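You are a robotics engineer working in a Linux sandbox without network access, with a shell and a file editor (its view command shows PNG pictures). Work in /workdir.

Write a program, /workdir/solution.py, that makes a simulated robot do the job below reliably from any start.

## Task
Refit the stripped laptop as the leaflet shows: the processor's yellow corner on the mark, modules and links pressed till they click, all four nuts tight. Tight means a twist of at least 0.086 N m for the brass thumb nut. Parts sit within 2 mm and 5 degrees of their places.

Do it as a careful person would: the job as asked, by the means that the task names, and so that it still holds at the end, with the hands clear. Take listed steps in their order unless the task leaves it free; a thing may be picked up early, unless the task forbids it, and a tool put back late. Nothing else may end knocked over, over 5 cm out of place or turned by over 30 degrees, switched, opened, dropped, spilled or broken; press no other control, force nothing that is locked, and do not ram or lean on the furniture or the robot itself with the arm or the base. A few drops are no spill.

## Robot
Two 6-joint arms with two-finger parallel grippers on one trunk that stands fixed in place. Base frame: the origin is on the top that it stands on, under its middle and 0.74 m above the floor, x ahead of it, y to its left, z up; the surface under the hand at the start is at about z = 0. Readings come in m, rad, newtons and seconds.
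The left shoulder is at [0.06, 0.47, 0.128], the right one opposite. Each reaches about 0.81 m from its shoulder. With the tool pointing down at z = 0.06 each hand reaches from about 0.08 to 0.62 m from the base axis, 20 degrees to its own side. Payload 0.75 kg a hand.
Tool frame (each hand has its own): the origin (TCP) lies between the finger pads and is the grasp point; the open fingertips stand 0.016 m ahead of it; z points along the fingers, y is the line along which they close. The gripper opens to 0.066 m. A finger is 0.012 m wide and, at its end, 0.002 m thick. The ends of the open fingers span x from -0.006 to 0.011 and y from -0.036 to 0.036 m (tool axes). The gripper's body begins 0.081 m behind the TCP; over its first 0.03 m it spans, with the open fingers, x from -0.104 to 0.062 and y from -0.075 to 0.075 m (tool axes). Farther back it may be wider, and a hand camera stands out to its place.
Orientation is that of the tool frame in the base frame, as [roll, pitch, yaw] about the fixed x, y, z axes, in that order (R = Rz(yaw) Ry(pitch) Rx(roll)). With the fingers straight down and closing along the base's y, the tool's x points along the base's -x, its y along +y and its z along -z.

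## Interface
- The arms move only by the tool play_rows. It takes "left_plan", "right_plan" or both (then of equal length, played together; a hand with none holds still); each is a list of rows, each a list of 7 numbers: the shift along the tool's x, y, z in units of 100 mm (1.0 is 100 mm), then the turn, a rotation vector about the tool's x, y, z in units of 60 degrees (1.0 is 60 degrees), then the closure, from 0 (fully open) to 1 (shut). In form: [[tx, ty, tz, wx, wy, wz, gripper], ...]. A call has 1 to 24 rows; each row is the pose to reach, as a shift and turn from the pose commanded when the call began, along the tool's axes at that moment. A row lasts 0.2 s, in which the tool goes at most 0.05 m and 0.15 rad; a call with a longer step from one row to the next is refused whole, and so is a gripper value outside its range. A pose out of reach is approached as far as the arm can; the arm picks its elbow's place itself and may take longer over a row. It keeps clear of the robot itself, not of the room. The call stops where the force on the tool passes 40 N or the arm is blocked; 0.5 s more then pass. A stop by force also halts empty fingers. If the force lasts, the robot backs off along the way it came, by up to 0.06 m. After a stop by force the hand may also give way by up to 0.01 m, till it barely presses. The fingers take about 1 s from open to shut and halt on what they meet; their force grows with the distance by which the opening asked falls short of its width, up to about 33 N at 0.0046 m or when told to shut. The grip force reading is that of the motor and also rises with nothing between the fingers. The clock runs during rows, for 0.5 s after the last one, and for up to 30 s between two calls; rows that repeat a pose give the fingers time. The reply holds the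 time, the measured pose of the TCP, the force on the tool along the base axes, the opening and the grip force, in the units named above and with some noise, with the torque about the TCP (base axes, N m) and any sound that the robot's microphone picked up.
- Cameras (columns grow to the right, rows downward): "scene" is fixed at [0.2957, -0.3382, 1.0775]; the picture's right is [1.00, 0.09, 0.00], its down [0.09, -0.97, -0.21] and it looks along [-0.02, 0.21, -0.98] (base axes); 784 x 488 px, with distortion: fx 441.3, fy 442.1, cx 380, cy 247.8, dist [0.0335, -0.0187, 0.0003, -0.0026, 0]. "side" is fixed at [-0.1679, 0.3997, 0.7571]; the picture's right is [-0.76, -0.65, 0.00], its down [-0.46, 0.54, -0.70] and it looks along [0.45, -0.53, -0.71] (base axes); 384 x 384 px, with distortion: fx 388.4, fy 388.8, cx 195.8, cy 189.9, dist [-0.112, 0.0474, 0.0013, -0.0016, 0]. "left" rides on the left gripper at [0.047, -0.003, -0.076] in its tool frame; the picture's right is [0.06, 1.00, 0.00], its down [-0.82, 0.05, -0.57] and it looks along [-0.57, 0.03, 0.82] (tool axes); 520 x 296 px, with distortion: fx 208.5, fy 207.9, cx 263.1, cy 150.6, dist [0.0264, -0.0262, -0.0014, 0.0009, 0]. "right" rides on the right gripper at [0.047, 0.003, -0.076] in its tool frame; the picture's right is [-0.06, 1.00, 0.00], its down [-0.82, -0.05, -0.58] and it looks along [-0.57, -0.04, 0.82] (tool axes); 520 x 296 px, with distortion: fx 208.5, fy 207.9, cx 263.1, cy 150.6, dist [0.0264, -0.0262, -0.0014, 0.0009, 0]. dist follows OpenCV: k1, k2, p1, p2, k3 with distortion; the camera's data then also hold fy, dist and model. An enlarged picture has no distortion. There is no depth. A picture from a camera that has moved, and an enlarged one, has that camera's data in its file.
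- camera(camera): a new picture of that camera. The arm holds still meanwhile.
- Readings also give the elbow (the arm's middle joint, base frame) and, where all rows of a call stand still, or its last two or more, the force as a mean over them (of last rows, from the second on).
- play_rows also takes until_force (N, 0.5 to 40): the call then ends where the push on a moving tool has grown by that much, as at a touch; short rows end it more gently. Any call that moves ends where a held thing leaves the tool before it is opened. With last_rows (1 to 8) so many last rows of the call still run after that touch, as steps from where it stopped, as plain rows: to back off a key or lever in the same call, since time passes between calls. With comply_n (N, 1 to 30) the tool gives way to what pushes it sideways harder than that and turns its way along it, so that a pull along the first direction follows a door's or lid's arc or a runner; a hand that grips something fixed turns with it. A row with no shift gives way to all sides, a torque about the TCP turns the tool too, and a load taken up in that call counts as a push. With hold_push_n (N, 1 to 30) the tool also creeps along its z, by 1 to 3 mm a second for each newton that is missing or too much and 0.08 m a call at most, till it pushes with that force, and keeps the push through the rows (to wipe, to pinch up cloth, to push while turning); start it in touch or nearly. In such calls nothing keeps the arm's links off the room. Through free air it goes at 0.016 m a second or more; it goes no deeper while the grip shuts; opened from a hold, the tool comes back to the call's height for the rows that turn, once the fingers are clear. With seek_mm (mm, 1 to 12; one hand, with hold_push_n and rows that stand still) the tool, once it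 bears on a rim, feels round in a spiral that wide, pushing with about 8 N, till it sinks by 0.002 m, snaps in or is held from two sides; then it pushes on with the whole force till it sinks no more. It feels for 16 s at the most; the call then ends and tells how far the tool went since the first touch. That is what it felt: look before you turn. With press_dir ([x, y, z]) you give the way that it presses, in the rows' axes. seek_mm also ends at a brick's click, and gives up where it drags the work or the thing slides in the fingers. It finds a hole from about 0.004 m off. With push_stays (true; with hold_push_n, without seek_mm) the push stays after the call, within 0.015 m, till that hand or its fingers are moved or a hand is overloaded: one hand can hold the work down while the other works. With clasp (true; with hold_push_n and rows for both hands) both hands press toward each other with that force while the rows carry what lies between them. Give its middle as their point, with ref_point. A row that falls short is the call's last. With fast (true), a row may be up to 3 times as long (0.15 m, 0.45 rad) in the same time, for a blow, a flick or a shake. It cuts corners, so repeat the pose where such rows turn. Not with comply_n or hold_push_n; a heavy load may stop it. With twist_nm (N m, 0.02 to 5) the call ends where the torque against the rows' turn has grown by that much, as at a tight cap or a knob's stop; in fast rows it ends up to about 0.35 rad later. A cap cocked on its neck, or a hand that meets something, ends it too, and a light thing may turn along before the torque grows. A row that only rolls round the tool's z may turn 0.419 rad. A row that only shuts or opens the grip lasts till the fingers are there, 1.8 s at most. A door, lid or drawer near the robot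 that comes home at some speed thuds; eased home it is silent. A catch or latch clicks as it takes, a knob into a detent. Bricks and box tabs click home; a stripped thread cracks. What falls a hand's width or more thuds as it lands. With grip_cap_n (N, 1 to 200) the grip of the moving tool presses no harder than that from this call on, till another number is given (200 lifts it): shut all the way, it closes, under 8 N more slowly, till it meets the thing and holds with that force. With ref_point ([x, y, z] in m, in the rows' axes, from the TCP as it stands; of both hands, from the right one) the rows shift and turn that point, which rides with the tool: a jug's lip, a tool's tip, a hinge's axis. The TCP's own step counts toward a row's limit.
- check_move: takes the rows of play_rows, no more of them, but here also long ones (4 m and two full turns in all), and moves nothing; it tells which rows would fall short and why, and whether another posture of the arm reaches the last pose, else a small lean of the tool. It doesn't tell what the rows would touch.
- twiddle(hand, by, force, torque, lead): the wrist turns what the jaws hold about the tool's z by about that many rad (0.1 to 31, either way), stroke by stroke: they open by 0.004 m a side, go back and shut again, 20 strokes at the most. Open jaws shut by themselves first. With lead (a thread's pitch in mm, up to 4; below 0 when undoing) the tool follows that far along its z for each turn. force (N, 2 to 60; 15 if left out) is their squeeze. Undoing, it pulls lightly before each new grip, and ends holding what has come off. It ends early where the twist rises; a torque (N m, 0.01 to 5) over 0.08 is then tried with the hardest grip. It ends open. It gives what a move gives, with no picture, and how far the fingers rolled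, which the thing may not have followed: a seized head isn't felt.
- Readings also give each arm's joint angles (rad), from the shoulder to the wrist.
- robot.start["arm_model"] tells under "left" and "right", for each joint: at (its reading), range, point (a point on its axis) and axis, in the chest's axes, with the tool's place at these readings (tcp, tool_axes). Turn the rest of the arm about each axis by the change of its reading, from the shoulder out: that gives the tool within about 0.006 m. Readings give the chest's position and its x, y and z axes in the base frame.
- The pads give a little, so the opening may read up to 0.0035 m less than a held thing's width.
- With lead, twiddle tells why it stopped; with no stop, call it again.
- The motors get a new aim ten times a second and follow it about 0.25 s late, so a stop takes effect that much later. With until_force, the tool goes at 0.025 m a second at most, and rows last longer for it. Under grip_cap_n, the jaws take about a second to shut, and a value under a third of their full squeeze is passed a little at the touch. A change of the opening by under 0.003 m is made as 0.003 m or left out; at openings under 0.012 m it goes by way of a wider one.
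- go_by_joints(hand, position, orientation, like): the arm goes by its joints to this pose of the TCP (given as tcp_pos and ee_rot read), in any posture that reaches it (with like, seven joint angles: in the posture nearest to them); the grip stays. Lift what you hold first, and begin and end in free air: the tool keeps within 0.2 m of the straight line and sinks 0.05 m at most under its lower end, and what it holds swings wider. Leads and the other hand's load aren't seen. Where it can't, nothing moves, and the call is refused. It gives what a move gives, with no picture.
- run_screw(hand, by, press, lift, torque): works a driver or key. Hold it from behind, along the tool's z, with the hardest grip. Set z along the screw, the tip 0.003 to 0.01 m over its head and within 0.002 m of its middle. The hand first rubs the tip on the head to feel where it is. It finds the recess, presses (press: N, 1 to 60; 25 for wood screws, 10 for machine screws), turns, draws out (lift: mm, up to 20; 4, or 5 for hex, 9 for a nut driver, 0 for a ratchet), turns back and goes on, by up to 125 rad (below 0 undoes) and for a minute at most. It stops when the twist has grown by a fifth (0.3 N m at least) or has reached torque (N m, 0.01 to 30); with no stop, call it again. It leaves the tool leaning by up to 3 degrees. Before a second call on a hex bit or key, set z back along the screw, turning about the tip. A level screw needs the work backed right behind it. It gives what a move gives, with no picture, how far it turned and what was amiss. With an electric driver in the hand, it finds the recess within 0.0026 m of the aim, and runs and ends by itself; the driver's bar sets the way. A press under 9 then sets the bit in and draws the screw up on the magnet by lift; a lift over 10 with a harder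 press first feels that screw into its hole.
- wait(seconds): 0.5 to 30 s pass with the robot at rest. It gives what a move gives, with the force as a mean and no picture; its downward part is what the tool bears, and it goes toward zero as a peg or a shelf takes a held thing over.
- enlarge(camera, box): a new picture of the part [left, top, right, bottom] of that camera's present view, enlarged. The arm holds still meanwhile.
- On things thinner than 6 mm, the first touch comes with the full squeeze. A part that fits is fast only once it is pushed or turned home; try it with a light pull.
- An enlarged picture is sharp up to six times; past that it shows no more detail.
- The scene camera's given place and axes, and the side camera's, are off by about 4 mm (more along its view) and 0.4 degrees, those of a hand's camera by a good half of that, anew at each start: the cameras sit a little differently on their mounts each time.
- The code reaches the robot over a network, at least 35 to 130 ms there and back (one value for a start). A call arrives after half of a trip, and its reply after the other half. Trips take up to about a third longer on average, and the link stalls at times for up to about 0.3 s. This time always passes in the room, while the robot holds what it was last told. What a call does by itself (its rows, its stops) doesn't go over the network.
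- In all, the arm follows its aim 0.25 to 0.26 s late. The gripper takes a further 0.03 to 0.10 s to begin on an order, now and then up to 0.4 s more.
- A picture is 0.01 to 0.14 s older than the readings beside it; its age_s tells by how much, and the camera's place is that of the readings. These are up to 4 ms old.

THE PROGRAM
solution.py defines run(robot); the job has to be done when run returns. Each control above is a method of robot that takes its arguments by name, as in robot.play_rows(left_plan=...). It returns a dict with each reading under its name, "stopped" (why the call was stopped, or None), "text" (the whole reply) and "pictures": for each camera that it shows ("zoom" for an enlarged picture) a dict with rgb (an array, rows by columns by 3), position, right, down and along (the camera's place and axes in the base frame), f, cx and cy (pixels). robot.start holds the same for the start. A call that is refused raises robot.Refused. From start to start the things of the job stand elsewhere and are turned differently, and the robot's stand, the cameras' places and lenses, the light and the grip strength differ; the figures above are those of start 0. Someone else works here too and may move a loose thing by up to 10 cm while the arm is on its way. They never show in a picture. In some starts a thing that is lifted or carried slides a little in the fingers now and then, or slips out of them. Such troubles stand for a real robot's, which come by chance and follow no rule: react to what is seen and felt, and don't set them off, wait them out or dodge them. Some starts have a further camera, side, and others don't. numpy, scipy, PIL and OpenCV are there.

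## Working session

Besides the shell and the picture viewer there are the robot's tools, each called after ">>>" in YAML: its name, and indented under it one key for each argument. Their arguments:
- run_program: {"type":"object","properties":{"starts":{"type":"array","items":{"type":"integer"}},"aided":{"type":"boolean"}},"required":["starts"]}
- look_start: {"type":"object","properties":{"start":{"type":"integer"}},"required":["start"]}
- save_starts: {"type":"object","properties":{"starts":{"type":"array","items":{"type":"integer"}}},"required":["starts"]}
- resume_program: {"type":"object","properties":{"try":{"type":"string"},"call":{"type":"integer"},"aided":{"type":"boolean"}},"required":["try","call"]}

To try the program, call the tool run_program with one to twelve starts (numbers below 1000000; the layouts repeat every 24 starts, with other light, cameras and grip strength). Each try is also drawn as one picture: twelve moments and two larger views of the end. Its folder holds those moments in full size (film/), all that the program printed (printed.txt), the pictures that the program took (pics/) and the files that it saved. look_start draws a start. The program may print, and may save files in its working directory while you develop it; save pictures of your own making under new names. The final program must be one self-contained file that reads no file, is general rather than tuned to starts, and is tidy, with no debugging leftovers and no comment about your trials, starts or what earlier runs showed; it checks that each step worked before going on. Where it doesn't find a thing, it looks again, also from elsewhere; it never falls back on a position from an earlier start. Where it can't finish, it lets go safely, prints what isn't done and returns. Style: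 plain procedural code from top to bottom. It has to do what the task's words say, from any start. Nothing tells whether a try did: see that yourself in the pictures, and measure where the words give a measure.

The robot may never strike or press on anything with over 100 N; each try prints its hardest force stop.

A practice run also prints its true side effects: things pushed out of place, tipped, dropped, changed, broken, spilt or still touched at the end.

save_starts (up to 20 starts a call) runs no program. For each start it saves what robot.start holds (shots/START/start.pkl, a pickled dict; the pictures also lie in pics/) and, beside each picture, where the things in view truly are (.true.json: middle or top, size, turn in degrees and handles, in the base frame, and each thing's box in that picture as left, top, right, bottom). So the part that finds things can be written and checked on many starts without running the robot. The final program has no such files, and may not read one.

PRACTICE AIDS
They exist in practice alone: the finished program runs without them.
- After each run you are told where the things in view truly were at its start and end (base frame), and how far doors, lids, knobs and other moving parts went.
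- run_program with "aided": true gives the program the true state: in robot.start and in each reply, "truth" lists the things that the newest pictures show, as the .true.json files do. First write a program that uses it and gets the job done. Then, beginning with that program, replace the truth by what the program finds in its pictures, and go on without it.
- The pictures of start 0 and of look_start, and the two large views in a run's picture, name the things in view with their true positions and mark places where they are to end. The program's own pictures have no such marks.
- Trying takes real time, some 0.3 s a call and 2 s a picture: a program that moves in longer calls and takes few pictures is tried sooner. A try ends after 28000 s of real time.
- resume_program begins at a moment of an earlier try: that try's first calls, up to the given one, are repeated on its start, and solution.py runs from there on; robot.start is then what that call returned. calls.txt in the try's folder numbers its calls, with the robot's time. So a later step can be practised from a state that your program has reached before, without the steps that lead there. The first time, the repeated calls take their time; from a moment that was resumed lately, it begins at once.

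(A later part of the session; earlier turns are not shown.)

```bash
cd /workdir && cat src/g_job.py
```

```text
# ------------------------------------------------------------------ taking and putting

def close_look(cell, arm, thing, margin):
    return look(cell, arm, corners(thing["kind"]["model"], thing["pose"], margin))


def spot(cell, thing, way):
    """Go over the thing and see just how it lies. Returns whether it is there."""
    arm = way["arm"]
    travel(cell, arm, raised(thing["pose"] @ way["hold"] @ pose([0, 0, -0.03]), 0.025))
    set_opening(cell, arm, WIDEST)
    view = close_look(cell, arm, thing, 0.025)
    found = [(kind, *each) for kind in cell["kinds"].values() if kind["name"] == thing["kind"]["name"]
             for each in [recognise([view], kind, thing["pose"], 0.012), *sightings(view, kind, thing["pose"][:3, 3], 0.02, 1)]]
    kind, place, score = max(found, key=lambda each: each[2])
    if score > LIKELY:
        thing.update(kind=kind, pose=place)
    return score > LIKELY


def grip(cell, arm, tool, width):
    """Come down to tool and shut the fingers. Returns whether they have met a thing of this width; else they open again."""
    opening = WIDEST * (1 - arm["closure"])
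    if steer(cell, arm, raised(tool, 2.5 * MM), 1.5 * MM):
        lower(cell, arm, tool, 0)
    if norm(miss(arm, tool)[:2]) > 3 * MM or miss(arm, tool)[2] > 1.5 * MM:
        return False
    set_opening(cell, arm, 0)
    if -4 * MM < arm["opening"] - width < 0.27 * width:
        return True
    set_opening(cell, arm, opening)
    return False


def take(cell, thing, way):
    """Grip the thing and lift it. Returns whether the hand holds it."""
    arm = way["arm"]
    travel(cell, arm, raised(thing["pose"] @ way["hold"], 0.022))
    view = close_look(cell, arm, thing, 0.008)
    place, score = match([view], thing["kind"]["model"], thing["pose"], [0.002] * 3 + [0.01, 0.01, 0.03], 0.004)
    if score < 0.25:
        return False
    thing["pose"] = place
    set_opening(cell, arm, way["opening"])
    if grip(cell, arm, place @ way["hold"], way["width"]):
        arm.update(held=thing, hold=inverse(place) @ true_tool(arm), width=arm["opening"] + 1.2 * MM, origin=place)
        arm["hold"] = arm["hold"] @ pose([0, inverse(arm["hold"])[1, 3] - inverse(way["hold"])[1, 3], 0])
        cell["rests"].append((thing["kind"]["sole"], place))
        forget(cell, thing)
    move(cell, arm, raised(true_tool(arm), 0.03), pace=0.008)
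    if arm["force"][2] < -10:
        put_back(cell, arm)
    return holding(arm)


def holding(arm):
    """Whether the fingers still have their thing between them."""
    if arm["held"] and arm["opening"] < 0.5 * arm["width"]:
        arm["held"] = None
    return arm["held"] is not None


def check_hold(cell, arm):
    """See how the thing sits in the fingers, and where the hand is over the laptop. Returns whether the laptop was seen."""
    thing = arm["held"]
    model = thing["kind"]["model"]
    view = look(cell, arm)
    seen = learn(arm, view, cell["bench"], cell["laptop"], [(model, true_tool(arm, view["q"]) @ inverse(arm["hold"]))])
    thing["pose"] = true_tool(arm) @ inverse(arm["hold"])
    view = close_look(cell, arm, thing, 0.008)
    tool = true_tool(arm, view["q"])
    guess = tool @ inverse(arm["hold"])
    place, score = match([view], model, guess, [1 * MM, 1 * MM, 0.4 * MM, 0.02, 0.02, 0.02], 0.003)
    if score < 0.5:
        slid = match([view], model, guess, [0.005] * 3 + [0.15] * 3, 0.01)
        place, score = slid if slid[1] > score + 0.1 else (place, score)
    if score > 0.25:
        arm["hold"] = inverse(place) @ tool
    return seen


def land(cell, arm, tool, entry):
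    """Come down from over tool till something bears the hand, past pins or guides that begin at the height entry."""
    steer(cell, arm, raised(tool, entry + 3 * MM), 1.1 * MM)
    lower(cell, arm, tool, 0.012)


def put(cell, arm, goal, entry=0.0, slack=0.006, attempts=range(8)):
    """Set the held thing down at goal, in later attempts a little to one side or another.

    Returns whether it came down to within slack; the hand still grips it."""
    for attempt in attempts:
        travel(cell, arm, raised(goal @ arm["hold"], entry + 0.016))
        if not holding(arm):
            return False
        if not check_hold(cell, arm):
            travel(cell, arm, raised(goal @ arm["hold"], 0.07))
            if not check_hold(cell, arm):
                continue
            travel(cell, arm, raised(goal @ arm["hold"], entry + 0.016))
        aside = about(2, 2.4 * attempt)[:3, 0] * 0.8 * MM * (attempt > 1)
        land(cell, arm, pose(aside) @ goal @ arm["hold"], entry)
        off = miss(arm, goal @ arm["hold"])
        if not holding(arm) or (off[2] < slack and norm(off[:2]) < 2.9 * MM):
            return holding(arm)
    return False


def let_go(cell, arm):
    """Open the fingers where they are, as far as there is room, and rise. Returns the thing."""
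    thing, arm["held"] = arm["held"], None
    thing["pose"] = true_tool(arm) @ inverse(arm["hold"])
    relax(cell, arm)
    set_opening(cell, arm, roomiest(cell, relief(cell), true_tool(arm), arm["width"], (12, 8, 5))[0])
    move(cell, arm, raised(true_tool(arm), 0.03), pace=0.008)
    return thing


def put_back(cell, arm):
    """Leave what the hand still holds where it was taken from."""
    if holding(arm):
        travel(cell, arm, raised(arm["origin"] @ arm["hold"], 0.016))
        land(cell, arm, arm["origin"] @ arm["hold"], 0)
    if holding(arm):
        cell["loose"].append(let_go(cell, arm))


def inspect(cell, arm, thing, seat):
    """Measure how a thing that was just let go lies: how far beside and above its seat, how much turned and tilted."""
    model = thing["kind"]["model"]
    set_opening(cell, arm, WIDEST)
    learn(arm, look(cell, arm), cell["bench"], cell["laptop"], [(model, thing["pose"])])
    view = close_look(cell, arm, thing, 0.01)
    found = [match([view], model, guess, [0.003] * 3 + [0.04] * 3, 0.004) for guess in (seat, thing["pose"])]
    thing["pose"], score = max(found, key=by_score)
    off = gap(seat, thing["pose"])
    return np.array([norm(off[:2]), off[2], abs(off[5]), norm(off[3:5])]) if score > LIKELY else np.full(4, np.inf)


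# ------------------------------------------------------------------ pressing and screwing

SEATED, IN_SOCKET = (1.7 * MM, 2.6 * MM, 3.5 * DEG, 3.5 * DEG), (1.0 * MM, 4 * MM, 3 * DEG, 7 * DEG)
STROKE, PITCH, NUT_GRIP = 2.75, 0.7 * MM, 35.3 * MM
# The wrist reads about 0.035 N m of its own friction beside the nut's twist, which grows by TWIST_RATE a radian.
TWIST_RATE, TIGHT = 0.2, 0.145


def press(cell, arm, thing, seat):
    """Press on the middle of a module or link with the shut fingertips till it clicks. Returns the arm that did it."""
    top = (0, 0, thing["kind"]["model"]["high"][2] / MM, 0, False, 0)
    ways = [(each, seat @ hold_for(top, flip, lean), 3 * lean ** 2 + 0.4 * (each is not arm))
            for each in cell["arms"] for flip in np.arange(4) * np.pi / 2 for lean in LEANS]
    arm, tool, _ = min(ways, key=lambda way: way[2] + strain(cell, *way[:2]) + 0.1 * norm(gap(true_tool(way[0]), way[1])))
    set_opening(cell, arm, 0)
    for slack in (1.3, 1.3, 1.6, 2, 2.5):
        travel(cell, arm, raised(tool, 0.018))
        learn(arm, look(cell, arm), cell["bench"], cell["laptop"], [(thing["kind"]["model"], thing["pose"])])
        land(cell, arm, tool, 1 * MM)
        if norm(miss(arm, tool)[:2]) < slack * MM:
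            break
    for _ in range(9):
        if "snap" in cell["heard"] or arm["force"][2] > 29 or push(cell, arm, 4):
            break
    relax(cell, arm)
    move(cell, arm, raised(tool, 0.025), pace=0.008)
    return arm


def seat_part(cell, arm, seat):
    """Lay the held part on its seat, and press it home if it is one that clicks. Returns whether it is there to stay."""
    thing, kind = arm["held"], arm["held"]["kind"]
    cell["heard"] = []
    put(cell, arm, seat, kind["entry"], (3.2 if kind["clicks"] else 2.2) * MM)
    if not holding(arm):
        return False
    off = inspect(cell, arm, let_go(cell, arm), seat)
    for _ in range(2):
        if kind["clicks"] and "snap" not in cell["heard"] and all(off < IN_SOCKET):
            arm = press(cell, arm, thing, seat)
            off = inspect(cell, arm, thing, seat)
    done = "snap" in cell["heard"] if kind["clicks"] else all(off < SEATED)
    settle(cell, thing, seat, done, None if all(off < SEATED) else "true in its socket")
    return done


def settle(cell, thing, seat, fitted, doubt):
    """Count a thing among the fitted ones, noting what about it is in doubt, or among the loose ones again."""
    if not fitted:
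        cell["loose"].append(thing)
        return
    u, v, height = gap(cell["laptop"], seat)[:3] / MM
    cell["prisms"] += [(outline + [u, v], foot + height, top + height, colour) for outline, foot, top, colour in thing["kind"]["prisms"]]
    cell["bench"] = laptop_shape(cell["prisms"])
    cell["fitted"].append(thing)
    cell["doubts"] += [f"a {thing['kind']['name']} may not be {doubt}"] if doubt else []


def screwed(seat, turn):
    """The motion of a nut that is turned down by this angle on the stud at seat."""
    return pose(seat[:3, 3] - [0, 0, PITCH * turn / (2 * np.pi)], [0, 0, -turn]) @ pose(-seat[:3, 3])


def wound_to(arm, seat, tool, wrist):
    """The tool's pose, turned about the stud so that the last joint has this angle."""
    return pose(seat[:3, 3], [0, 0, readings_for(arm, tool)[5] - wrist]) @ pose(-seat[:3, 3]) @ tool


def stroke(cell, arm, seat, angle, **options):
    """Turn the held nut down its stud by this angle. Returns why that was stopped, or None."""
    start, turns = true_tool(arm), np.linspace(0, angle, int(abs(angle) / 0.135) + 2)[1:]
    return play(cell, arm, [readings_for(arm, screwed(seat, turn) @ start) + arm["lead"] for turn in turns], **options)


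def withstands_pull(cell, arm):
    """Whether a light pull leaves the hand where it is; else it has risen by some millimetres."""
    start = true_tool(arm)
    for _ in range(16):
        if miss(arm, start)[2] > 4 * MM or push(cell, arm, -2.5):
            break
        if arm["force"][2] < -6.5:
            return not relax(cell, arm)
    return False


def thread_on(cell, arm, seat):
    """Set the held nut on its stud and give it a first turn. Returns whether the thread has taken.

    A nut that slides all the way down the stud is upside down."""
    for attempt in range(9):
        goal = wound_to(arm, seat, seat @ arm["hold"], -STROKE) @ inverse(arm["hold"])
        if put(cell, arm, goal, attempts=[attempt]) and miss(arm, goal @ arm["hold"])[2] > -6 * MM:
            stroke(cell, arm, seat, STROKE - arm["q"][5])
        if holding(arm) and miss(arm, goal @ arm["hold"])[2] < -6 * MM:
            arm["held"]["upside down"] = True
            relax(cell, arm)
            move(cell, arm, raised(true_tool(arm), 0.02), pace=0.004)
            return False
        if not holding(arm) or withstands_pull(cell, arm):
            return holding(arm)
    return False


def grip_anew(cell, arm, seat, wrist):
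    """Let go of the nut, wind the wrist back over it and take it by its upper part. Returns whether it is held."""
    tool = wound_to(arm, seat, pose([*seat[:2, 3], NUT_GRIP]) @ hold_for((0, 0, 0, 0, False, 0), 0, 0), wrist)
    relax(cell, arm)
    set_opening(cell, arm, arm["width"] + 8.5 * MM)
    for attempt in range(5):
        move(cell, arm, raised(true_tool(arm), 0.015), raised(tool, 0.016))
        if attempt:
            learn(arm, look(cell, arm), cell["bench"], cell["laptop"])
        if grip(cell, arm, tool, arm["width"]):
            return True
    return False


def wring(cell, arm, seat):
    """Ease a nut back and turn it on again in small steps, as much farther as its twist falls short.

    Returns whether it was tight both on the way and at the end, which a mere snag is not, and the highest twist."""
    step, twists, running = 0.045, [0.0], 0.0
    stroke(cell, arm, seat, -9 * step)
    for count in range(1, 29):
        if arm["q"][5] > STROKE + 0.2 or stroke(cell, arm, seat, step):
            break
        twists.append(arm["twist"])
        running = np.mean(twists[:7][-5:]) + 5 * step * TWIST_RATE
        if count > 9 + max(TIGHT + 0.035 - running, 0) / (step * TWIST_RATE) and np.mean(twists[-3:]) > TIGHT:
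            return running > TIGHT, max(twists)
    return False, max(twists)


def tighten(cell, arm, seat):
    """Turn the nut down, stroke by stroke, and wring it once it meets its seat. Returns whether it is tight."""
    met = False
    for _ in range(22):
        if not (met and -2.55 < arm["q"][5] < 1.5) and not grip_anew(cell, arm, seat, -1.0 if met else -STROKE):
            return False
        if met:
            tight, highest = wring(cell, arm, seat)
            if tight:
                return True
            met = highest > 0.11
        else:
            met = stroke(cell, arm, seat, STROKE - arm["q"][5], twist_nm=0.08)
    return False


def screw_on(cell, arm, seat):
    """Screw the held nut down on its stud. Returns whether it has gone on."""
    thing = arm["held"]
    if not thread_on(cell, arm, seat):
        put_back(cell, arm)
        return False
    tight = tighten(cell, arm, seat)
    seat = pose([*seat[:2, 3], NUT_FOOT * MM], seat[:3, :3])
    arm.update(held=thing, hold=inverse(seat) @ true_tool(arm))
    on_stud = inspect(cell, arm, let_go(cell, arm), seat)[0] < 3 * MM or tight
    settle(cell, thing, seat, on_stud, None if tight else "tight")
    return on_stud


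# ------------------------------------------------------------------ the job

ORDER = [("blue speaker", 0), ("red speaker", 0), ("fan", 0), ("fan", 1), ("port board", 0), ("processor", 0),
         ("heat sink", 0), ("nut", 0), ("nut", 1), ("radio card", 0), ("drive", 0), ("drive", 1), ("memory module", 0),
         ("memory module", 1), ("battery", 0), ("nut", 2), ("nut", 3), ("red link", 0), ("yellow link", 0)]


def fetch(cell, thing, seat):
    """Take a loose thing for this seat. Returns the way in which it is held, or None."""
    way = plan(cell, thing, seat)
    way = way and spot(cell, thing, way) and plan(cell, thing, seat)
    if way and take(cell, thing, way):
        return way
    thing["misses"] = thing.get("misses", 0) + 1
    if not way or thing["misses"] > 2:
        forget(cell, thing)
        cell["mirages"].append(thing)
    return None


def fit_part(cell, name, number):
    """Bring a part of this name to its seat, by way of a new hold where one won't do. Returns whether that worked.

    One that gets lost is looked for at once, even if there are others, since it may have fallen in their way."""
    seat, things = cell["laptop"] @ pose(np.array(cell["kinds"][name]["seats"][number]) * MM), []
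    for _ in range(16):
        if len(loose_ones(cell, name, seat)) < max(len(things), 1):
            search(cell, name)
        things = loose_ones(cell, name, seat)
        way = things and fetch(cell, things[0], seat)
        if way and not way["final"]:
            put(cell, way["arm"], way["goal"])
            if holding(way["arm"]):
                thing = let_go(cell, way["arm"])
                cell["loose"].append({"kind": thing["kind"], "pose": levelled(thing["pose"]), **way.get("after", {})})
        elif way and (screw_on if name == "nut" else seat_part)(cell, way["arm"], seat):
            return True
    return False


def get_ready(cell):
    """Find the laptop and the parts, and learn the arms' errors. Returns whether that worked."""
    for outward in PARKS:
        for arm in cell["arms"]:
            park(cell, arm, outward)
        view = find_laptop(cell)
        if view:
            survey_table(cell, view)
            return all(calibrate(cell, arm) or calibrate(cell, arm) for arm in cell["arms"])
    return False


def run(robot):
    cell = {"robot": robot, "arms": [new_arm(robot.start, hand) for hand in HANDS], "kinds": all_kinds(),
            "scene": as_view(robot.start["pictures"]["scene"]), "mat": shape(mat_prisms(), 50), "prisms": laptop_prisms(),
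            "bench": laptop_shape(laptop_prisms()), "loose": [], "fitted": [], "sightings": [], "mirages": [], "rests": [],
            "heard": [], "doubts": []}
    to_do = list(ORDER)
    try:
        if get_ready(cell):
            search(cell, *dict(ORDER))
            while to_do and fit_part(cell, *to_do[0]):
                to_do.pop(0)
    except robot.Refused as refusal:
        print("The robot refused a call:", refusal)
    for arm in sorted(cell["arms"], key=lambda arm: not arm["busy"]):
        with suppress(robot.Refused):
            put_back(cell, arm)
            park(cell, arm)
    left = cell["doubts"] + [f"a {name} is not fitted" for name, _ in to_do]
    print("Not done: " + "; ".join(left) if left else "All parts are fitted.")
```

```bash
cd /workdir && cat dev/dbg.py dev/lib.py dev/s.py; cat /tmp/ed.py; ls; ls runs 2>/dev/null | tail
```

```text
# ================= development wrapper (never in the final file)
import time, pickle, os, traceback
from PIL import Image
np.set_printoptions(precision=1, suppress=True, linewidth=200)
_LOG = open("log.txt", "w"); _S = {"keys": set(), "n": 0, "t": 0.0, "truth": None, "depth": 0, "pic": 0, "cell": None}
_NAME = {'blue marked speaker':'blue speaker','red marked speaker':'red speaker','blower fan':'fan','purple port board':'port board','copper heat sink':'heat sink','solid state drive':'drive','flat battery':'battery','brass thumb nut':'nut'}
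def log(*a):
    print(f"{_S['n']:4d} {_S['t']:6.0f}", " " * _S["depth"], *a, file=_LOG, flush=True)
def _p(T):
    L = inverse(_S["cell"]["laptop"]) @ T if _S["cell"] and "laptop" in _S["cell"] else T
    return f"[{L[0,3]/MM:.1f} {L[1,3]/MM:.1f} {L[2,3]/MM:.1f} h{heading(L)/DEG:.1f} t{tilt_of(L)/DEG:.1f}]"
def _g(g):
    return f"{g[:3]/MM}{g[3:]/DEG}"
class _Proxy:
    def __init__(s, r): s.r = r; s.start = r.start; s.Refused = r.Refused; _S["keys"] |= set(r.start)
    def __getattr__(s, name):
        def call(**k):
            _S["n"] += 1
            rep = getattr(s.r, name)(**k)
            _S["t"] = rep.get("time", _S["t"]); _S["truth"] = rep.get("truth", _S["truth"]); _S["rep"] = rep
            odd = {key: v for key, v in rep.items() if key not in _S["keys"] and "mean" not in key and "joints allow" not in key and key not in ("truth", "stops so far", "every row is in reach")}
            if name == "twiddle": log("twiddle", k, rep["text"][:1500].replace("\n", " | "))
            elif rep.get("stopped") or (odd and name != "enlarge"): log("REPLY", name, rep.get("stopped"), str(odd)[:400])
            return rep
        return call
def _overlay(view, model, T, covers=()):
    im = view["rgb"].clip(0, 255).astype("u1").copy()
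    model = model["as seen"](view, T) if "as seen" in model else model
    m = edge_matches(view, model, T, covers, 3)
    if m is not None:
        off, w, _ = edge_terms(m, T, 0.8)
        for p, ww, w0 in zip(m["spot"], w, m["weight"]):
            cv2.circle(im, tuple(int(x) for x in p * 16), 10, (0, 255, 0) if ww > 0.4 * w0 else (255, 0, 255), -1, cv2.LINE_AA, 4)
    return im
def _save(tag, view, model=None, T=None, covers=(), **extra):
    _S["pic"] += 1; f = f"d{_S['pic']:03d}_{tag}"
    if SAVE:
        Image.fromarray(_overlay(view, model, T, covers) if model else view["rgb"].clip(0, 255).astype("u1")).save(f + ".jpg", quality=90)
    if SAVE > 1:
        pickle.dump(dict(view={k: (v.clip(0, 255).astype("u1") if k == "rgb" else v) for k, v in view.items()}, T=T, **extra), open(f + ".pkl", "wb"))
    return f
def _wrap(name, after=None, before=None):
    if name not in globals(): return
    inner = globals()[name]
    def outer(*a, **k):
        pre = before(*a, **k) if before else None
        t0 = time.process_time(); _S["depth"] += 1; _S.setdefault("stack", []).append(name)
        try: r = inner(*a, **k)
        finally: _S["depth"] -= 1; _S["stack"].pop()
        if after:
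            try: after(r, pre, time.process_time() - t0, *a, **k)
            except Exception: log("dbg error", traceback.format_exc()[-300:])
        return r
    globals()[name] = outer
def _kind(model):
    return next((n for n, k in _S["cell"]["kinds"].items() if k["model"] is model), "other").replace(" ", "")
def _truth(name, T):
    best = None
    for t in (_S["truth"] or {}).get("things", []) if isinstance(_S["truth"], dict) else (_S["truth"] or []):
        if _NAME.get(t["name"], t["name"]) == name:
            d = np.array(t["centre"]) - T[:3, 3]
            if best is None or norm(d) < norm(best[0]): best = d, t
    return "" if best is None else f"truth {np.array(best[1]['centre'])/MM} z{best[1].get('foot_top_z')} yaw {best[1].get('yaw')} tilt {best[1].get('tilt')}"
def _a_match(r, pre, dt, views, model, guess, doubt, search, covers=(), prior=None):
    if not {"recognise", "sightings", "find_laptop"} & set(_S["stack"]):
        log("match", _kind(model), _p(r[0]), f"s{r[1]:.2f}", "d", _g(gap(guess, r[0])), _save(_kind(model), views[-1], model, r[0], covers, guess=guess))
def _a_rec(r, pre, dt, views, kind, guess, search, covers=()):
    if not {"sightings", "survey"} & set(_S["stack"]):
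        log("recognise", _kind(kind["model"]), _p(r[0]), f"s{r[1]:.2f}", "d", _g(gap(guess, r[0])), _save("r" + _kind(kind["model"]), views[-1], kind["model"], r[0], covers, guess=guess))
def _b_learn(arm, view, *a, **k): return true_tool(arm, view["q"]) @ TIP
def _a_learn(r, pre, dt, arm, view, model, place=None, covers=()):
    T = true_tool(arm, view["q"]) if place is None else place
    share = fit([view], model, T, [1e-6] * 6, 0, covers)[1]
    log("learn", arm["hand"], r, f"share {share:.2f}", "tip moved", _g(gap(pre, true_tool(arm, view["q"]) @ TIP)), _save("learn", view, model, T, covers, cov=[(_kind(m), t) for m, t in covers], nprisms=len(_S["cell"]["prisms"]), errors=arm["errors"], hand=arm["hand"]))
def _a_plan(r, pre, dt, cell, thing, seat):
    log("plan", thing["kind"]["name"], _p(thing["pose"]), r and f"{r['arm']['hand']} lean {r['lean']/DEG:.0f} cost {r['cost']:.1f} final {r['final']} open {r['opening']/MM:.0f} hold {r['hold'][:3,3]/MM} goal {_p(r['goal'])}", f"{dt:.0f}s")
def _tip(arm, target):
    return f"off {(true_tool(arm) @ TIP - target @ TIP)[:3, 3] / MM} rot {gap(target, true_tool(arm))[3:] / DEG} F {arm['force']}"
def _a_survey(r, pre, dt, cell, view, *a):
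    log("survey", f"{dt:.0f}s", _save("survey", view, args=a, cell=pickle.dumps({k: cell[k] for k in ("laptop", "prisms", "rests")}), loose=[(_kind(t["kind"]["model"]), t["pose"]) for t in cell["loose"]], fitted=[(_kind(t["kind"]["model"]), t["pose"]) for t in cell["fitted"]]), " ".join(f"{_kind(t['kind']['model'])[:8]}{s:.2f}" for t, s in sorted(cell["sightings"], key=by_score)[::-1][:3]))
def _a_adopt(r, pre, dt, cell, least):
    for t in cell["loose"][pre:]: log("   adopt", _kind(t["kind"]["model"]), _p(t["pose"]), [round(float(s), 2) for o, s in cell["sightings"] if o is t])
_wrap("adopt", _a_adopt, lambda cell, *a: len(cell["loose"]))
_wrap("search", lambda r, p, dt, cell, *names: log("search ->", not missing(cell, *names), f"{dt:.0f}s"))
def _b_fit(cell, name, number):
    log("=====", name, number); _S["cell"] = cell
    _dump(cell)
def _dump(cell):
    hook = cell["kinds"]["toppled nut"]["model"].pop("as seen")
    pickle.dump({k: v for k, v in cell.items() if k != "robot"}, open(f"cell{_S['n']}.pkl", "wb"))
    cell["kinds"]["toppled nut"]["model"]["as seen"] = hook
def _load(robot, path):
    cell = pickle.load(open("/workdir/runs/" + path, "rb")); cell["robot"] = robot; _S["cell"] = cell
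    _S["n"] = int(path.split("cell")[1][:-4]); fresh = all_kinds()
    for name, kind in cell["kinds"].items(): kind.update(fresh[name])
    cell.setdefault("sightings", [])
    return cell
def _a_fit(r, pre, dt, cell, name, number):
    t = cell["fitted"][-1] if r else None
    log("RESULT", name, number, r, t and _p(t["pose"]), t and _truth(name, t["pose"]))
def _b_park(cell, *a, **k): _S["cell"] = cell
_wrap("park", lambda r, p, dt, cell, arm, *a, **k: log("park", arm["hand"]), _b_park)
_wrap("match", _a_match); _wrap("recognise", _a_rec); _wrap("sightings"); _wrap("learn", _a_learn, _b_learn); _wrap("plan", _a_plan)
_wrap("find_laptop", lambda r, p, dt, cell: log("laptop", cell["laptop"][:3, 3] / MM, heading(cell["laptop"]) / DEG, f"{dt:.0f}s"))
_wrap("survey", _a_survey, lambda cell, *a: len(cell["loose"])); _wrap("fit_part", _a_fit, _b_fit)
_wrap("calibrate", lambda r, p, dt, cell, arm: log("calibrated", r, arm["errors"] * 1000))
def _b_target(cell, arm, target, *a, **k): _S["target"] = target; return _S["n"]
_wrap("steer", lambda r, p, dt, cell, arm, target, *a, **k: log("steer", r, _S["n"] - p, _tip(arm, target)), _b_target)
_wrap("lower", lambda r, p, dt, cell, arm, target, *a, **k: log("lower", _S["n"] - p, _tip(arm, target)), _b_target)
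_FINE = open("fine.txt", "w"); _PLAYS = []
def _a_play(r, pre, dt, cell, arm, aims, *a, **k):
    _PLAYS.append((_S["n"], _S["t"], arm["hand"], list(_S["stack"]), pre[0], pre[1], np.array(aims), arm["q"], arm["force"], r))
    if {"steer", "lower", "push"} & set(_S["stack"]):
        print(_S["n"], _S["stack"][-1], arm["hand"][0], len(aims), _tip(arm, _S["target"]), "dcmd", (aims[-1] - pre[0] - pre[1]) * 1000, "dq", (arm["q"] - pre[0]) * 1000, "lead", arm["lead"] * 1000, file=_FINE, flush=True)
_wrap("play", _a_play, lambda cell, arm, *a, **k: (arm["q"], arm["lead"]))
_wrap("push", lambda r, p, dt, cell, arm, force, *a, **k: log("push", force, r, _tip(arm, _S["target"]), cell["heard"]))
_wrap("travel", lambda r, p, dt, cell, arm, tool: log("travel", r, _tip(arm, tool)))
_wrap("set_opening", lambda r, p, dt, cell, arm, o, *a, **k: log("opening", f"{o/MM:.1f} -> {arm['opening']/MM:.1f} grip {_S['rep'].get(arm['hand'] + '_finger_force')}"))
for _n in ("spot", "take", "put", "tighten", "thread_on", "withstands_pull", "grip_anew", "put_back", "grip"):
    _wrap(_n, lambda r, p, dt, *a, _n=_n, **k: log(_n, "->", r))
_wrap("inspect", lambda r, p, dt, *a, **k: log("inspect ->", r / [MM, MM, DEG, DEG]))
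_wrap("settle", lambda r, p, dt, cell, thing, seat, fitted, doubt: log("settle", fitted, doubt))
def _b_wring(*a): _S["tw"] = []
_wrap("wring", lambda r, p, dt, cell, arm, seat: log("wring ->", r, " ".join(f"{100*t:.0f}" for t in _S["tw"]), _st(cell, arm), cell["heard"]), _b_wring)
def _a_stroke(r, p, dt, cell, arm, seat, angle, **k):
    if "wring" in _S["stack"]:
        _S["tw"].append(arm["twist"]); print(_S["n"], "wring", r, _st(cell, arm), file=_FINE, flush=True)
    else: log("stroke", f"{angle:.2f}", r and r[:90], _st(cell, arm), cell["heard"])
def _st(cell, arm): return f"q6 {arm['q'][5]:.3f} twist {arm['twist']} tip {(inverse(cell['laptop']) @ true_tool(arm) @ TIP @ pose([2.4*MM,0,0]))[:3, 3] / MM} lead {arm['lead'] * 1000} F {arm['force']} {arm['opening']/MM:.1f}"
_wrap("stroke", _a_stroke)
_run = run
def run(robot):
    try: _run(_Proxy(robot))
    except BaseException:
        log(traceback.format_exc()); print("CRASH")
    finally: pickle.dump(_PLAYS, open("plays.pkl", "wb"))
    log("END")
START = int(os.getcwd().split("start")[-1].split("/")[0]) if "start" in os.getcwd() else -1
SAVE = 2
import sys, glob, pickle, time
src = "".join(open(f).read() for f in sorted(glob.glob("/workdir/src/[a-y]_*.py")))
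exec(compile(src, "src", "exec"))
from PIL import Image, ImageDraw
np.set_printoptions(precision=1, suppress=True, linewidth=200)
def rundir(r):
    a = r.split(":"); return sorted(glob.glob(f"/workdir/runs/{int(a[0]):03d}_start{a[1] if len(a) > 1 else '*'}"))[0]
def ld(r, n):
    f = glob.glob(f"{rundir(r)}/d{int(n):03d}_*.pkl")[0]; d = pickle.load(open(f, "rb")); d["view"]["rgb"] = d["view"]["rgb"].astype(np.float32); d["file"] = f; return d
def cellof(r, n): return pickle.load(open(f"{rundir(r)}/cell{n}.pkl", "rb"))
def g(x): return f"{x[:3]/MM}{x[3:]/DEG}"
def overlay(view, model, T, covers=()):
    im = view["rgb"].clip(0, 255).astype("u1").copy()
    m = edge_matches(view, model, T, covers, 3)
    if m is not None:
        off, w, _ = edge_terms(m, T, 0.8)
        for p, ww, w0 in zip(m["spot"], w, m["weight"]):
            cv2.circle(im, tuple(int(x) for x in p * 16), 10, (0, 255, 0) if ww > 0.4 * w0 else (255, 0, 255), -1, cv2.LINE_AA, 4)
    return im
def mont(ims, n, w, out="/tmp/a.jpg"):
    ims = [np.array(Image.fromarray(np.asarray(i).clip(0,255).astype("u1")).resize((w, int(w * i.shape[0] / i.shape[1])), Image.LANCZOS)) for i in ims]
    h = max(i.shape[0] for i in ims); W = np.zeros((h * ((len(ims) + n - 1) // n), w * n, 3), "u1")
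    for k, i in enumerate(ims): W[k // n * h:k // n * h + i.shape[0], k % n * w:k % n * w + w] = i
    Image.fromarray(W).save(out, quality=92)
import sys,glob,re,collections
# s.py RUN... : per part summary
rows=collections.OrderedDict()
for r in sys.argv[1:]:
  for d in sorted(glob.glob(f"/workdir/runs/{int(r):03d}_start*"), key=lambda d:int(d.split("start")[-1].split("_")[0])):
    L=open(d+"/log.txt").read().split("\n"); cur=None
    for l in L:
        m=re.match(r"\s*(\d+)\s+(\d+)\s+(.*)",l)
        if not m: continue
        n,t,x=int(m[1]),int(m[2]),m[3]
        if x.startswith("====="): cur=dict(name=x[6:],t=t,n=n,plan=0,take=0,takeF=0,hold=0,push=0,spotF=0,fmax=0)
        elif cur:
            if x.startswith("take ->"): cur["take" if "True" in x else "takeF"]+=1
            if x.startswith("spot -> False"): cur["spotF"]+=1
            if x.startswith("lower"): cur["hold"]+=1
            if x.startswith("push") and not x.startswith("push -"): cur["push"]+=1
            f=re.search(r"F \[\s*(\S+)\s+(\S+)\s+(\S+?)\s*\]",x)
            if f: cur["fmax"]=max(cur["fmax"],float(f[3]))
            if x.startswith("RESULT"):
                p=re.search(r"\[[^\]]*\]",x)
                rows.setdefault(cur["name"],[]).append(f"{d.split('/')[-1].replace('_start',':'):9s}{'OK ' if ' True' in x else 'BAD'} {p[0] if p else '':36s} {t-cur['t']:4d}s n{cur['n']:<5d} take {cur['take']}/{cur['takeF']} spotF {cur['spotF']} lower {cur['hold']} push {cur['push']} F{cur['fmax']:.0f}")
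for k,v in rows.items():
    print(k)
    for x in v: print("   ",x)
def sub(path, a, b):
    s = open(path).read()
    assert s.count(a) == 1, (path, s.count(a), a[:60])
    open(path, "w").write(s.replace(a, b))
__pycache__
dbg.sh
dev
mk.sh
pics
runs
shots
solution.py
src
start0
tab.py
029_start42
029_start43
029_start44
029_start47
029_start48
029_start49
029_start50
029_start57
029_start58
029_start70
```

```bash
cd /workdir && grep -v -E "opening|travel|learn|park|match other|steer|check_move" runs/029_start44/log.txt | awk '/===== red link/{p=1} p' | head -50 | cut -c1-260
```

```text
1876   2438  ===== red link 0
1882   2450    survey 0s d249_survey 
1893   2456    survey 3s d252_survey redlink0.47
1904   2467    survey 3s d255_survey redlink0.47 redlink0.46
1910   2479    survey 0s d256_survey redlink0.47 redlink0.46
1916   2489        adopt redlink [0.9 -28.7 13.5 h0.9 t0.1] [0.67]
1916   2489    survey 1s d257_survey redlink0.67 redlink0.47 redlink0.46
1916   2489   search -> True 13s
1917   2489   plan red link [0.9 -28.7 13.5 h0.9 t0.1] right lean 0 cost 2.5 final True open 38 hold [ 0.   2.4 20.5] goal [0.0 -29.0 22.6 h0.0 t0.0] 0s
1921   2495    recognise redlink [-0.3 -28.6 13.1 h2.4 t11.0] s0.12 d [-1.2  0.2 -0.3][7.7 7.8 1.4] d258_rredlink
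1921   2495   spot -> False
1925   2501    survey 1s d259_survey redlink0.49
1936   2508    survey 2s d262_survey redlink0.49 redlink0.46
1947   2518    survey 2s d265_survey redlink0.49 redlink0.46 redlink0.45
1953   2532        adopt redlink [0.6 -28.7 13.6 h1.0 t0.1] [0.66]
1953   2532    survey 1s d266_survey redlink0.66 redlink0.49 redlink0.46
1953   2532   search -> True 12s
1954   2532   plan red link [0.6 -28.7 13.6 h1.0 t0.1] right lean 0 cost 2.3 final True open 38 hold [ 0.   2.4 20.5] goal [0.0 -29.0 22.6 h0.0 t0.0] 0s
1958   2538    recognise redlink [-0.3 -28.5 13.3 h-177.8 t10.1] s0.14 d [-0.9  0.3 -0.3][ -11.4   10.7 -178.1] d267_rredlink
1958   2538   spot -> False
1962   2544    survey 1s d268_survey redlink0.51
1973   2550    survey 3s d271_survey redlink0.51 redlink0.46
1984   2561    survey 2s d274_survey redlink0.51 redlink0.46 redlink0.45
1990   2575        adopt redlink [0.7 -29.1 14.4 h1.2 t0.0] [0.66]
1990   2575    survey 1s d275_survey redlink0.66 redlink0.51 redlink0.46
1990   2575   search -> True 12s
1991   2575   plan red link [0.7 -29.1 14.4 h1.2 t0.0] right lean 0 cost 1.5 final True open 38 hold [ 0.   2.4 20.5] goal [0.0 -29.0 22.6 h0.0 t0.0] 0s
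1995   2580    recognise redlink [-0.5 -28.4 13.3 h-177.6 t12.0] s0.20 d [-1.1  0.7 -1.1][ -12.7   13.8 -177.8] d276_rredlink
1995   2580   spot -> False
1999   2587    survey 1s d277_survey redlink0.52
2010   2593    survey 2s d280_survey redlink0.52 redlink0.45
2021   2604    survey 2s d283_survey redlink0.52 redlink0.45 redlink0.45
2027   2617        adopt redlink [0.9 -28.8 13.1 h-179.0 t0.1] [0.69]
2027   2617    survey 1s d284_survey redlink0.69 redlink0.52 redlink0.45
2027   2617   search -> True 11s
2028   2617   plan red link [0.9 -28.8 13.1 h-179.0 t0.1] right lean 0 cost 2.9 final True open 38 hold [-0.  -2.4 20.5] goal [0.0 -29.0 22.6 h0.0 t0.0] 0s
2032   2623    recognise redlink [-0.5 -27.8 12.4 h-177.3 t13.4] s0.13 d [ 1.4 -1.1 -0.7][-9.7 -9.2  1.7] d285_rredlink
2032   2623   spot -> False
2036   2629    survey 1s d286_survey redlink0.54
2047   2635    survey 2s d289_survey redlink0.54 redlink0.45
2058   2646    survey 2s d292_survey redlink0.54 redlink0.45 redlink0.45
2064   2660        adopt redlink [0.7 -28.9 13.2 h-179.1 t0.0] [0.65]
2064   2660    survey 1s d293_survey redlink0.65 redlink0.54 redlink0.45
2064   2660   search -> True 12s
2065   2660   plan red link [0.7 -28.9 13.2 h-179.1 t0.0] right lean 0 cost 2.7 final True open 38 hold [-0.  -2.4 20.5] goal [0.0 -29.0 22.6 h0.0 t0.0] 0s
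2069   2665    recognise redlink [-0.2 -28.3 13.1 h2.4 t10.5] s0.16 d [ 0.9 -0.6 -0.1][  12.   -11.  -177.9] d294_rredlink
2069   2665   spot -> False
2073   2672    survey 1s d295_survey redlink0.51
2084   2678    survey 2s d298_survey redlink0.51 redlink0.45
2095   2688    survey 2s d301_survey redlink0.51 redlink0.46 redlink0.45
```

```bash
cd /workdir && grep -v -E "travel|learn|park|match other|check_move" runs/029_start41/log.txt | awk '/===== yellow link/{p=1} p' | head -150 | cut -c1-220
```

```text
1765   2352  ===== yellow link 0
1767   2352   plan yellow link [275.8 222.8 7.5 h100.1 t5.3] right lean 28 cost 1.7 final True open 44 hold [-0.  -6.  17.9] goal [96.0 10.0 22.6 h0.0 t0.0] 0s
1771   2366    opening 66.0 -> 66.0 grip 0.0
1772   2366    recognise yellowlink [277.0 224.8 -0.2 h100.7 t0.0] s0.65 d [ 2.1 -1.  -7.7][ 4.4 -2.9  0.6] d224_ryellowlink
1772   2366   spot -> True
1773   2366   plan yellow link [277.0 224.8 -0.2 h100.7 t0.0] right lean -20 cost 1.7 final True open 30 hold [ 0.6  0.  20.1] goal [96.0 10.0 22.6 h0.0 t0.0] 0s
1776   2372    match yellowlink [277.3 225.2 -0.5 h100.7 t0.2] s0.65 d [ 0.4 -0.4 -0.2][-0.   0.2 -0.1] d225_yellowlink
1777   2374    opening 30.0 -> 30.0 grip 0.0
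1786   2382     steer True 9 off [0.9 0.9 0.9] rot [-0.2 -0.2 -0.1] F [0.6 0.9 1.9]
1788   2383     lower 2 off [ 0.8  0.7 -0.4] rot [-0.2 -0.2 -0.2] F [ 1.4 -0.1  2.5]
1789   2385     opening 0.0 -> 12.9 grip 33.1
1789   2385    grip -> True
1790   2387   take -> True
1794   2393    match yellowlink [96.6 10.7 43.6 h-0.5 t0.7] s0.26 d [0.  0.1 0.2][ 0.   0.7 -0.4] d227_yellowlink
1794   2393    match yellowlink [94.1 10.9 44.5 h-0.1 t9.1] s0.09 d [-2.5  0.2  1.1][ 0.6 -9.1 -0. ] d228_yellowlink
1801   2400    steer True 7 off [-0.2 -0.   0.6] rot [-0.2  0.1 -0.3] F [-0.5  0.8  2.2]
1803   2402    lower 2 off [0.  0.1 1.9] rot [-0.2 -0.1 -0.3] F [0.4 2.8 6.5]
1803   2402   put -> True
1805   2404   opening 26.1 -> 25.7 grip 0.1
1807   2408    opening 66.0 -> 65.7 grip 0.2
1809   2408    match yellowlink [93.8 9.9 23.7 h0.0 t1.0] s0.66 d [-2.2 -0.1  1.1][0. 1. 0.] d230_yellowlink
1809   2408    match yellowlink [93.8 9.9 23.8 h0.0 t1.0] s0.66 d [-2.1 -0.1 -0.7][-0.   1.  -0.4] d231_yellowlink
1809   2408   inspect -> [2.2 1.1 0.  1. ]
1809   2408   settle False true in its socket
1810   2408   plan yellow link [93.8 9.9 23.7 h0.0 t1.0] right lean 10 cost 0.1 final True open 30 hold [ 3.1  0.  18.7] goal [96.0 10.0 22.6 h0.0 t0.0] 0s
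1813   2413    opening 66.0 -> 65.7 grip 0.0
1814   2413    recognise yellowlink [94.1 9.8 23.0 h0.2 t1.1] s0.55 d [ 0.3 -0.1 -0.7][-1.  -0.5  0.2] d232_ryellowlink
1814   2413   spot -> True
1815   2413   plan yellow link [94.1 9.8 23.0 h0.2 t1.1] right lean 10 cost 0.0 final True open 30 hold [ 3.1  0.  18.7] goal [96.0 10.0 22.6 h0.0 t0.0] 0s
1817   2416    match yellowlink [94.2 10.0 22.4 h0.2 t0.7] s0.60 d [ 0.2  0.1 -0.6][ 0.3 -0.4  0. ] d233_yellowlink
1818   2418    opening 30.0 -> 29.7 grip 0.1
1826   2425     steer True 8 off [ 0.7  0.1 -0.7] rot [-0.2 -0.  -0.2] F [0.5 0.4 2.2]
1827   2425     lower 1 off [0.6 0.1 0.1] rot [-0.2 -0.  -0. ] F [0.8 0.1 1.4]
1828   2427     opening 0.0 -> 18.5 grip 33.0
1829   2428     opening 30.0 -> 29.7 grip 0.1
1829   2428    grip -> False
1830   2430   take -> False
1831   2430   plan yellow link [94.2 10.0 22.4 h0.2 t0.7] right lean 10 cost 0.0 final True open 30 hold [ 3.1  0.  18.7] goal [96.0 10.0 22.6 h0.0 t0.0] 0s
1833   2434    opening 66.0 -> 65.7 grip 0.0
1834   2434    recognise yellowlink [94.6 10.1 22.1 h0.3 t1.7] s0.51 d [ 0.4  0.2 -0.3][ 1.8 -1.3  0.1] d234_ryellowlink
1834   2434   spot -> True
1835   2434   plan yellow link [94.6 10.1 22.1 h0.3 t1.6] right lean 10 cost 0.0 final True open 30 hold [ 3.1  0.  18.7] goal [96.0 10.0 22.6 h0.0 t0.0] 0s
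1837   2436    match yellowlink [94.3 10.4 23.0 h0.3 t1.0] s0.63 d [-0.3  0.3  0.9][-0.2  1.  -0. ] d235_yellowlink
1838   2438    opening 30.0 -> 29.7 grip 0.1
1846   2445     steer True 8 off [ 1.  -0.6  0.1] rot [-0.2  0.   0.2] F [0.9 0.9 2.2]
1847   2446     lower 1 off [ 0.4 -0.  -0.2] rot [-0.2  0.   0.2] F [ 1.7 -0.3  2.5]
1848   2447     opening 0.0 -> 18.5 grip 32.8
1849   2449     opening 30.0 -> 29.7 grip 0.1
1849   2449    grip -> False
1850   2451   take -> False
1851   2451   plan yellow link [94.3 10.4 23.0 h0.3 t1.0] right lean 10 cost 0.0 final True open 30 hold [ 3.1  0.  18.7] goal [96.0 10.0 22.6 h0.0 t0.0] 0s
1853   2454    opening 66.0 -> 65.7 grip 0.0
1854   2454    recognise yellowlink [95.1 9.3 21.3 h0.0 t7.0] s0.51 d [ 0.8 -1.1 -1.6][-6.7 -3.9 -0.2] d236_ryellowlink
1854   2454   spot -> True
1855   2454   plan yellow link [95.1 9.3 21.4 h0.0 t7.0] right lean 10 cost 0.0 final True open 30 hold [ 3.1  0.  18.7] goal [96.0 10.0 22.6 h0.0 t0.0] 0s
1857   2457    match yellowlink [95.4 9.1 21.4 h0.4 t6.6] s0.55 d [ 0.3 -0.2  0. ][0.1 0.6 0.4] d237_yellowlink
1858   2459    opening 30.0 -> 29.7 grip 0.1
1867   2466     steer True 9 off [ 0.4 -0.4  0.1] rot [ 0.1 -0.2 -0.2] F [1.4 1.4 2.4]
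1868   2467     lower 1 off [ 0.4 -0.4  0.2] rot [ 0.1 -0.2 -0.2] F [0.3 0.4 1.9]
1869   2469     opening 0.0 -> 18.5 grip 33.1
1870   2471     opening 30.0 -> 30.4 grip 0.1
1870   2471    grip -> False
1871   2473   take -> False
1874   2479    opening 66.0 -> 65.3 grip 0.0
1875   2479    survey 1s d238_survey yellowli0.42
1888   2485    survey 3s d241_survey yellowli0.43 yellowli0.42 yellowli0.15
1901   2497    survey 3s d244_survey yellowli0.43 yellowli0.42 yellowli0.42
1906   2511    opening 66.0 -> 65.3 grip 0.1
1907   2511    survey 1s d245_survey yellowli0.43 yellowli0.42 yellowli0.42
1910   2518    opening 66.0 -> 65.3 grip 0.0
1911   2518    survey 1s d246_survey yellowli0.53 yellowli0.43 yellowli0.42
1914   2524    opening 66.0 -> 65.3 grip 0.1
1915   2524    survey 1s d247_survey yellowli0.53 yellowli0.43 yellowli0.42
1918   2529    opening 66.0 -> 65.3 grip 0.0
1919   2529    survey 0s d248_survey yellowli0.53 yellowli0.43 yellowli0.42
1922   2534    opening 66.0 -> 65.3 grip 0.1
1923   2534    survey 0s d249_survey yellowli0.53 yellowli0.43 yellowli0.42
1927   2543    opening 66.0 -> 65.3 grip 0.0
1928   2543    survey 0s d250_survey yellowli0.53 yellowli0.43 yellowli0.42
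1932   2552    opening 66.0 -> 65.3 grip 0.1
1933   2552    survey 0s d251_survey yellowli0.53 yellowli0.43 yellowli0.42
1937   2562    opening 66.0 -> 65.3 grip 0.0
1938   2562    survey 0s d252_survey yellowli0.53 yellowli0.43 yellowli0.42
1942   2572    opening 66.0 -> 65.3 grip 0.0
1943   2572    survey 0s d253_survey yellowli0.53 yellowli0.43 yellowli0.42
1948   2581    opening 66.0 -> 66.0 grip 0.1
1949   2581    survey 0s d254_survey yellowli0.53 yellowli0.43 yellowli0.42
1954   2591    opening 66.0 -> 65.3 grip 0.1
1955   2591    survey 0s d255_survey yellowli0.53 yellowli0.43 yellowli0.42
1960   2601    opening 66.0 -> 66.0 grip 0.1
1961   2601    survey 0s d256_survey yellowli0.53 yellowli0.43 yellowli0.42
1966   2612    opening 66.0 -> 65.3 grip 0.1
1967   2612    survey 0s d257_survey yellowli0.53 yellowli0.43 yellowli0.42
1970   2617    opening 66.0 -> 65.3 grip 0.1
1971   2617    survey 0s d258_survey yellowli0.53 yellowli0.43 yellowli0.42
1976   2628    opening 66.0 -> 66.0 grip 0.1
1977   2628    survey 0s d259_survey yellowli0.53 yellowli0.43 yellowli0.42
1980   2635    opening 66.0 -> 66.0 grip 0.0
1981   2635    survey 0s d260_survey yellowli0.53 yellowli0.43 yellowli0.42
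1986   2643    opening 66.0 -> 65.3 grip 0.1
1987   2643    survey 0s d261_survey yellowli0.53 yellowli0.43 yellowli0.42
1990   2647    opening 66.0 -> 65.3 grip 0.0
1991   2647    survey 0s d262_survey yellowli0.53 yellowli0.43 yellowli0.42
1996   2654    opening 66.0 -> 66.0 grip 0.0
1997   2654    survey 0s d263_survey yellowli0.53 yellowli0.43 yellowli0.42
2000   2658    opening 66.0 -> 66.0 grip 0.1
2001   2658    survey 0s d264_survey yellowli0.53 yellowli0.43 yellowli0.42
2006   2667    opening 66.0 -> 65.3 grip 0.1
2007   2667    survey 0s d265_survey yellowli0.53 yellowli0.43 yellowli0.42
2012   2678    opening 66.0 -> 66.0 grip 0.1
2013   2678    survey 0s d266_survey yellowli0.53 yellowli0.43 yellowli0.42
2016   2686    opening 66.0 -> 66.0 grip 0.0
2017   2686    survey 0s d267_survey yellowli0.53 yellowli0.43 yellowli0.42
2020   2690    opening 66.0 -> 66.0 grip 0.1
2021   2690    survey 0s d268_survey yellowli0.53 yellowli0.43 yellowli0.42
2024   2695    opening 66.0 -> 66.0 grip 0.0
2025   2695    survey 0s d269_survey yellowli0.53 yellowli0.43 yellowli0.42
2028   2701    opening 66.0 -> 66.0 grip 0.1
2029   2701    survey 0s d270_survey yellowli0.53 yellowli0.43 yellowli0.42
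2032   2709    opening 66.0 -> 66.0 grip 0.0
2033   2709    survey 0s d271_survey yellowli0.53 yellowli0.43 yellowli0.42
2033   2709   search -> False 29s
2035   2712    opening 66.0 -> 66.0 grip 0.0
2036   2712    survey 0s d272_survey 
2049   2718    survey 3s d275_survey yellowli0.42 yellowli0.18 yellowli0.11
2062   2730    survey 3s d278_survey yellowli0.42 yellowli0.42 yellowli0.18
2067   2743    opening 66.0 -> 66.0 grip 0.2
2068   2743    survey 0s d279_survey yellowli0.42 yellowli0.42 yellowli0.18
2071   2748    opening 66.0 -> 66.0 grip 0.0
2072   2748    survey 0s d280_survey yellowli0.42 yellowli0.42 yellowli0.18
2075   2753    opening 66.0 -> 66.0 grip 0.1
2076   2753    survey 0s d281_survey yellowli0.42 yellowli0.42 yellowli0.18
2079   2757    opening 66.0 -> 66.0 grip 0.0
2080   2757    survey 0s d282_survey yellowli0.42 yellowli0.42 yellowli0.18
2083   2761    opening 66.0 -> 66.0 grip 0.0
2084   2761    survey 0s d283_survey yellowli0.42 yellowli0.42 yellowli0.18
2087   2764    opening 66.0 -> 66.0 grip 0.0
2088   2764    survey 0s d284_survey yellowli0.42 yellowli0.42 yellowli0.18
2091   2770    opening 66.0 -> 66.0 grip 0.0
2092   2770    survey 0s d285_survey yellowli0.42 yellowli0.42 yellowli0.18
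2095   2773    opening 66.0 -> 66.0 grip 0.0
2096   2773    survey 0s d286_survey yellowli0.42 yellowli0.42 yellowli0.18
2099   2778    opening 66.0 -> 66.0 grip 0.1
2100   2778    survey 0s d287_survey yellowli0.42 yellowli0.42 yellowli0.18
2105   2788    opening 66.0 -> 65.3 grip 0.0
2106   2788    survey 0s d288_survey yellowli0.42 yellowli0.42 yellowli0.18
2109   2793    opening 66.0 -> 65.3 grip 0.0
2110   2793    survey 0s d289_survey yellowli0.42 yellowli0.42 yellowli0.18
2115   2803    opening 66.0 -> 66.0 grip 0.0
2116   2803    survey 0s d290_survey yellowli0.42 yellowli0.42 yellowli0.18
```

```bash
cd /workdir && python dev/m.py 29:41 3 640 225 227 229 230 233 237; cat dev/m.py
```

```text
import sys,glob,numpy as np,cv2
from PIL import Image,ImageDraw
# m.py run ncol width n1 n2 ...
a=sys.argv[1].split(":");run=sorted(glob.glob(f"/workdir/runs/{int(a[0]):03d}_start{a[1] if len(a)>1 else chr(42)}"))[0];n=int(sys.argv[2]);w=int(sys.argv[3]);ims=[]
for k in sys.argv[4:]:
    f=glob.glob(f'{run}/d{int(k):03d}_*.jpg')[0];im=Image.open(f);im=im.resize((w,int(w*im.size[1]/im.size[0])),Image.LANCZOS);ImageDraw.Draw(im).text((3,3),f.split('/')[-1],fill=(255,255,0));ims.append(np.array(im))
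h=max(i.shape[0] for i in ims);W=np.zeros((h*((len(ims)+n-1)//n),w*n,3),'u1')
for k,i in enumerate(ims): W[k//n*h:k//n*h+i.shape[0],k%n*w:k%n*w+w]=i
Image.fromarray(W).save('/tmp/a.jpg',quality=92)
```

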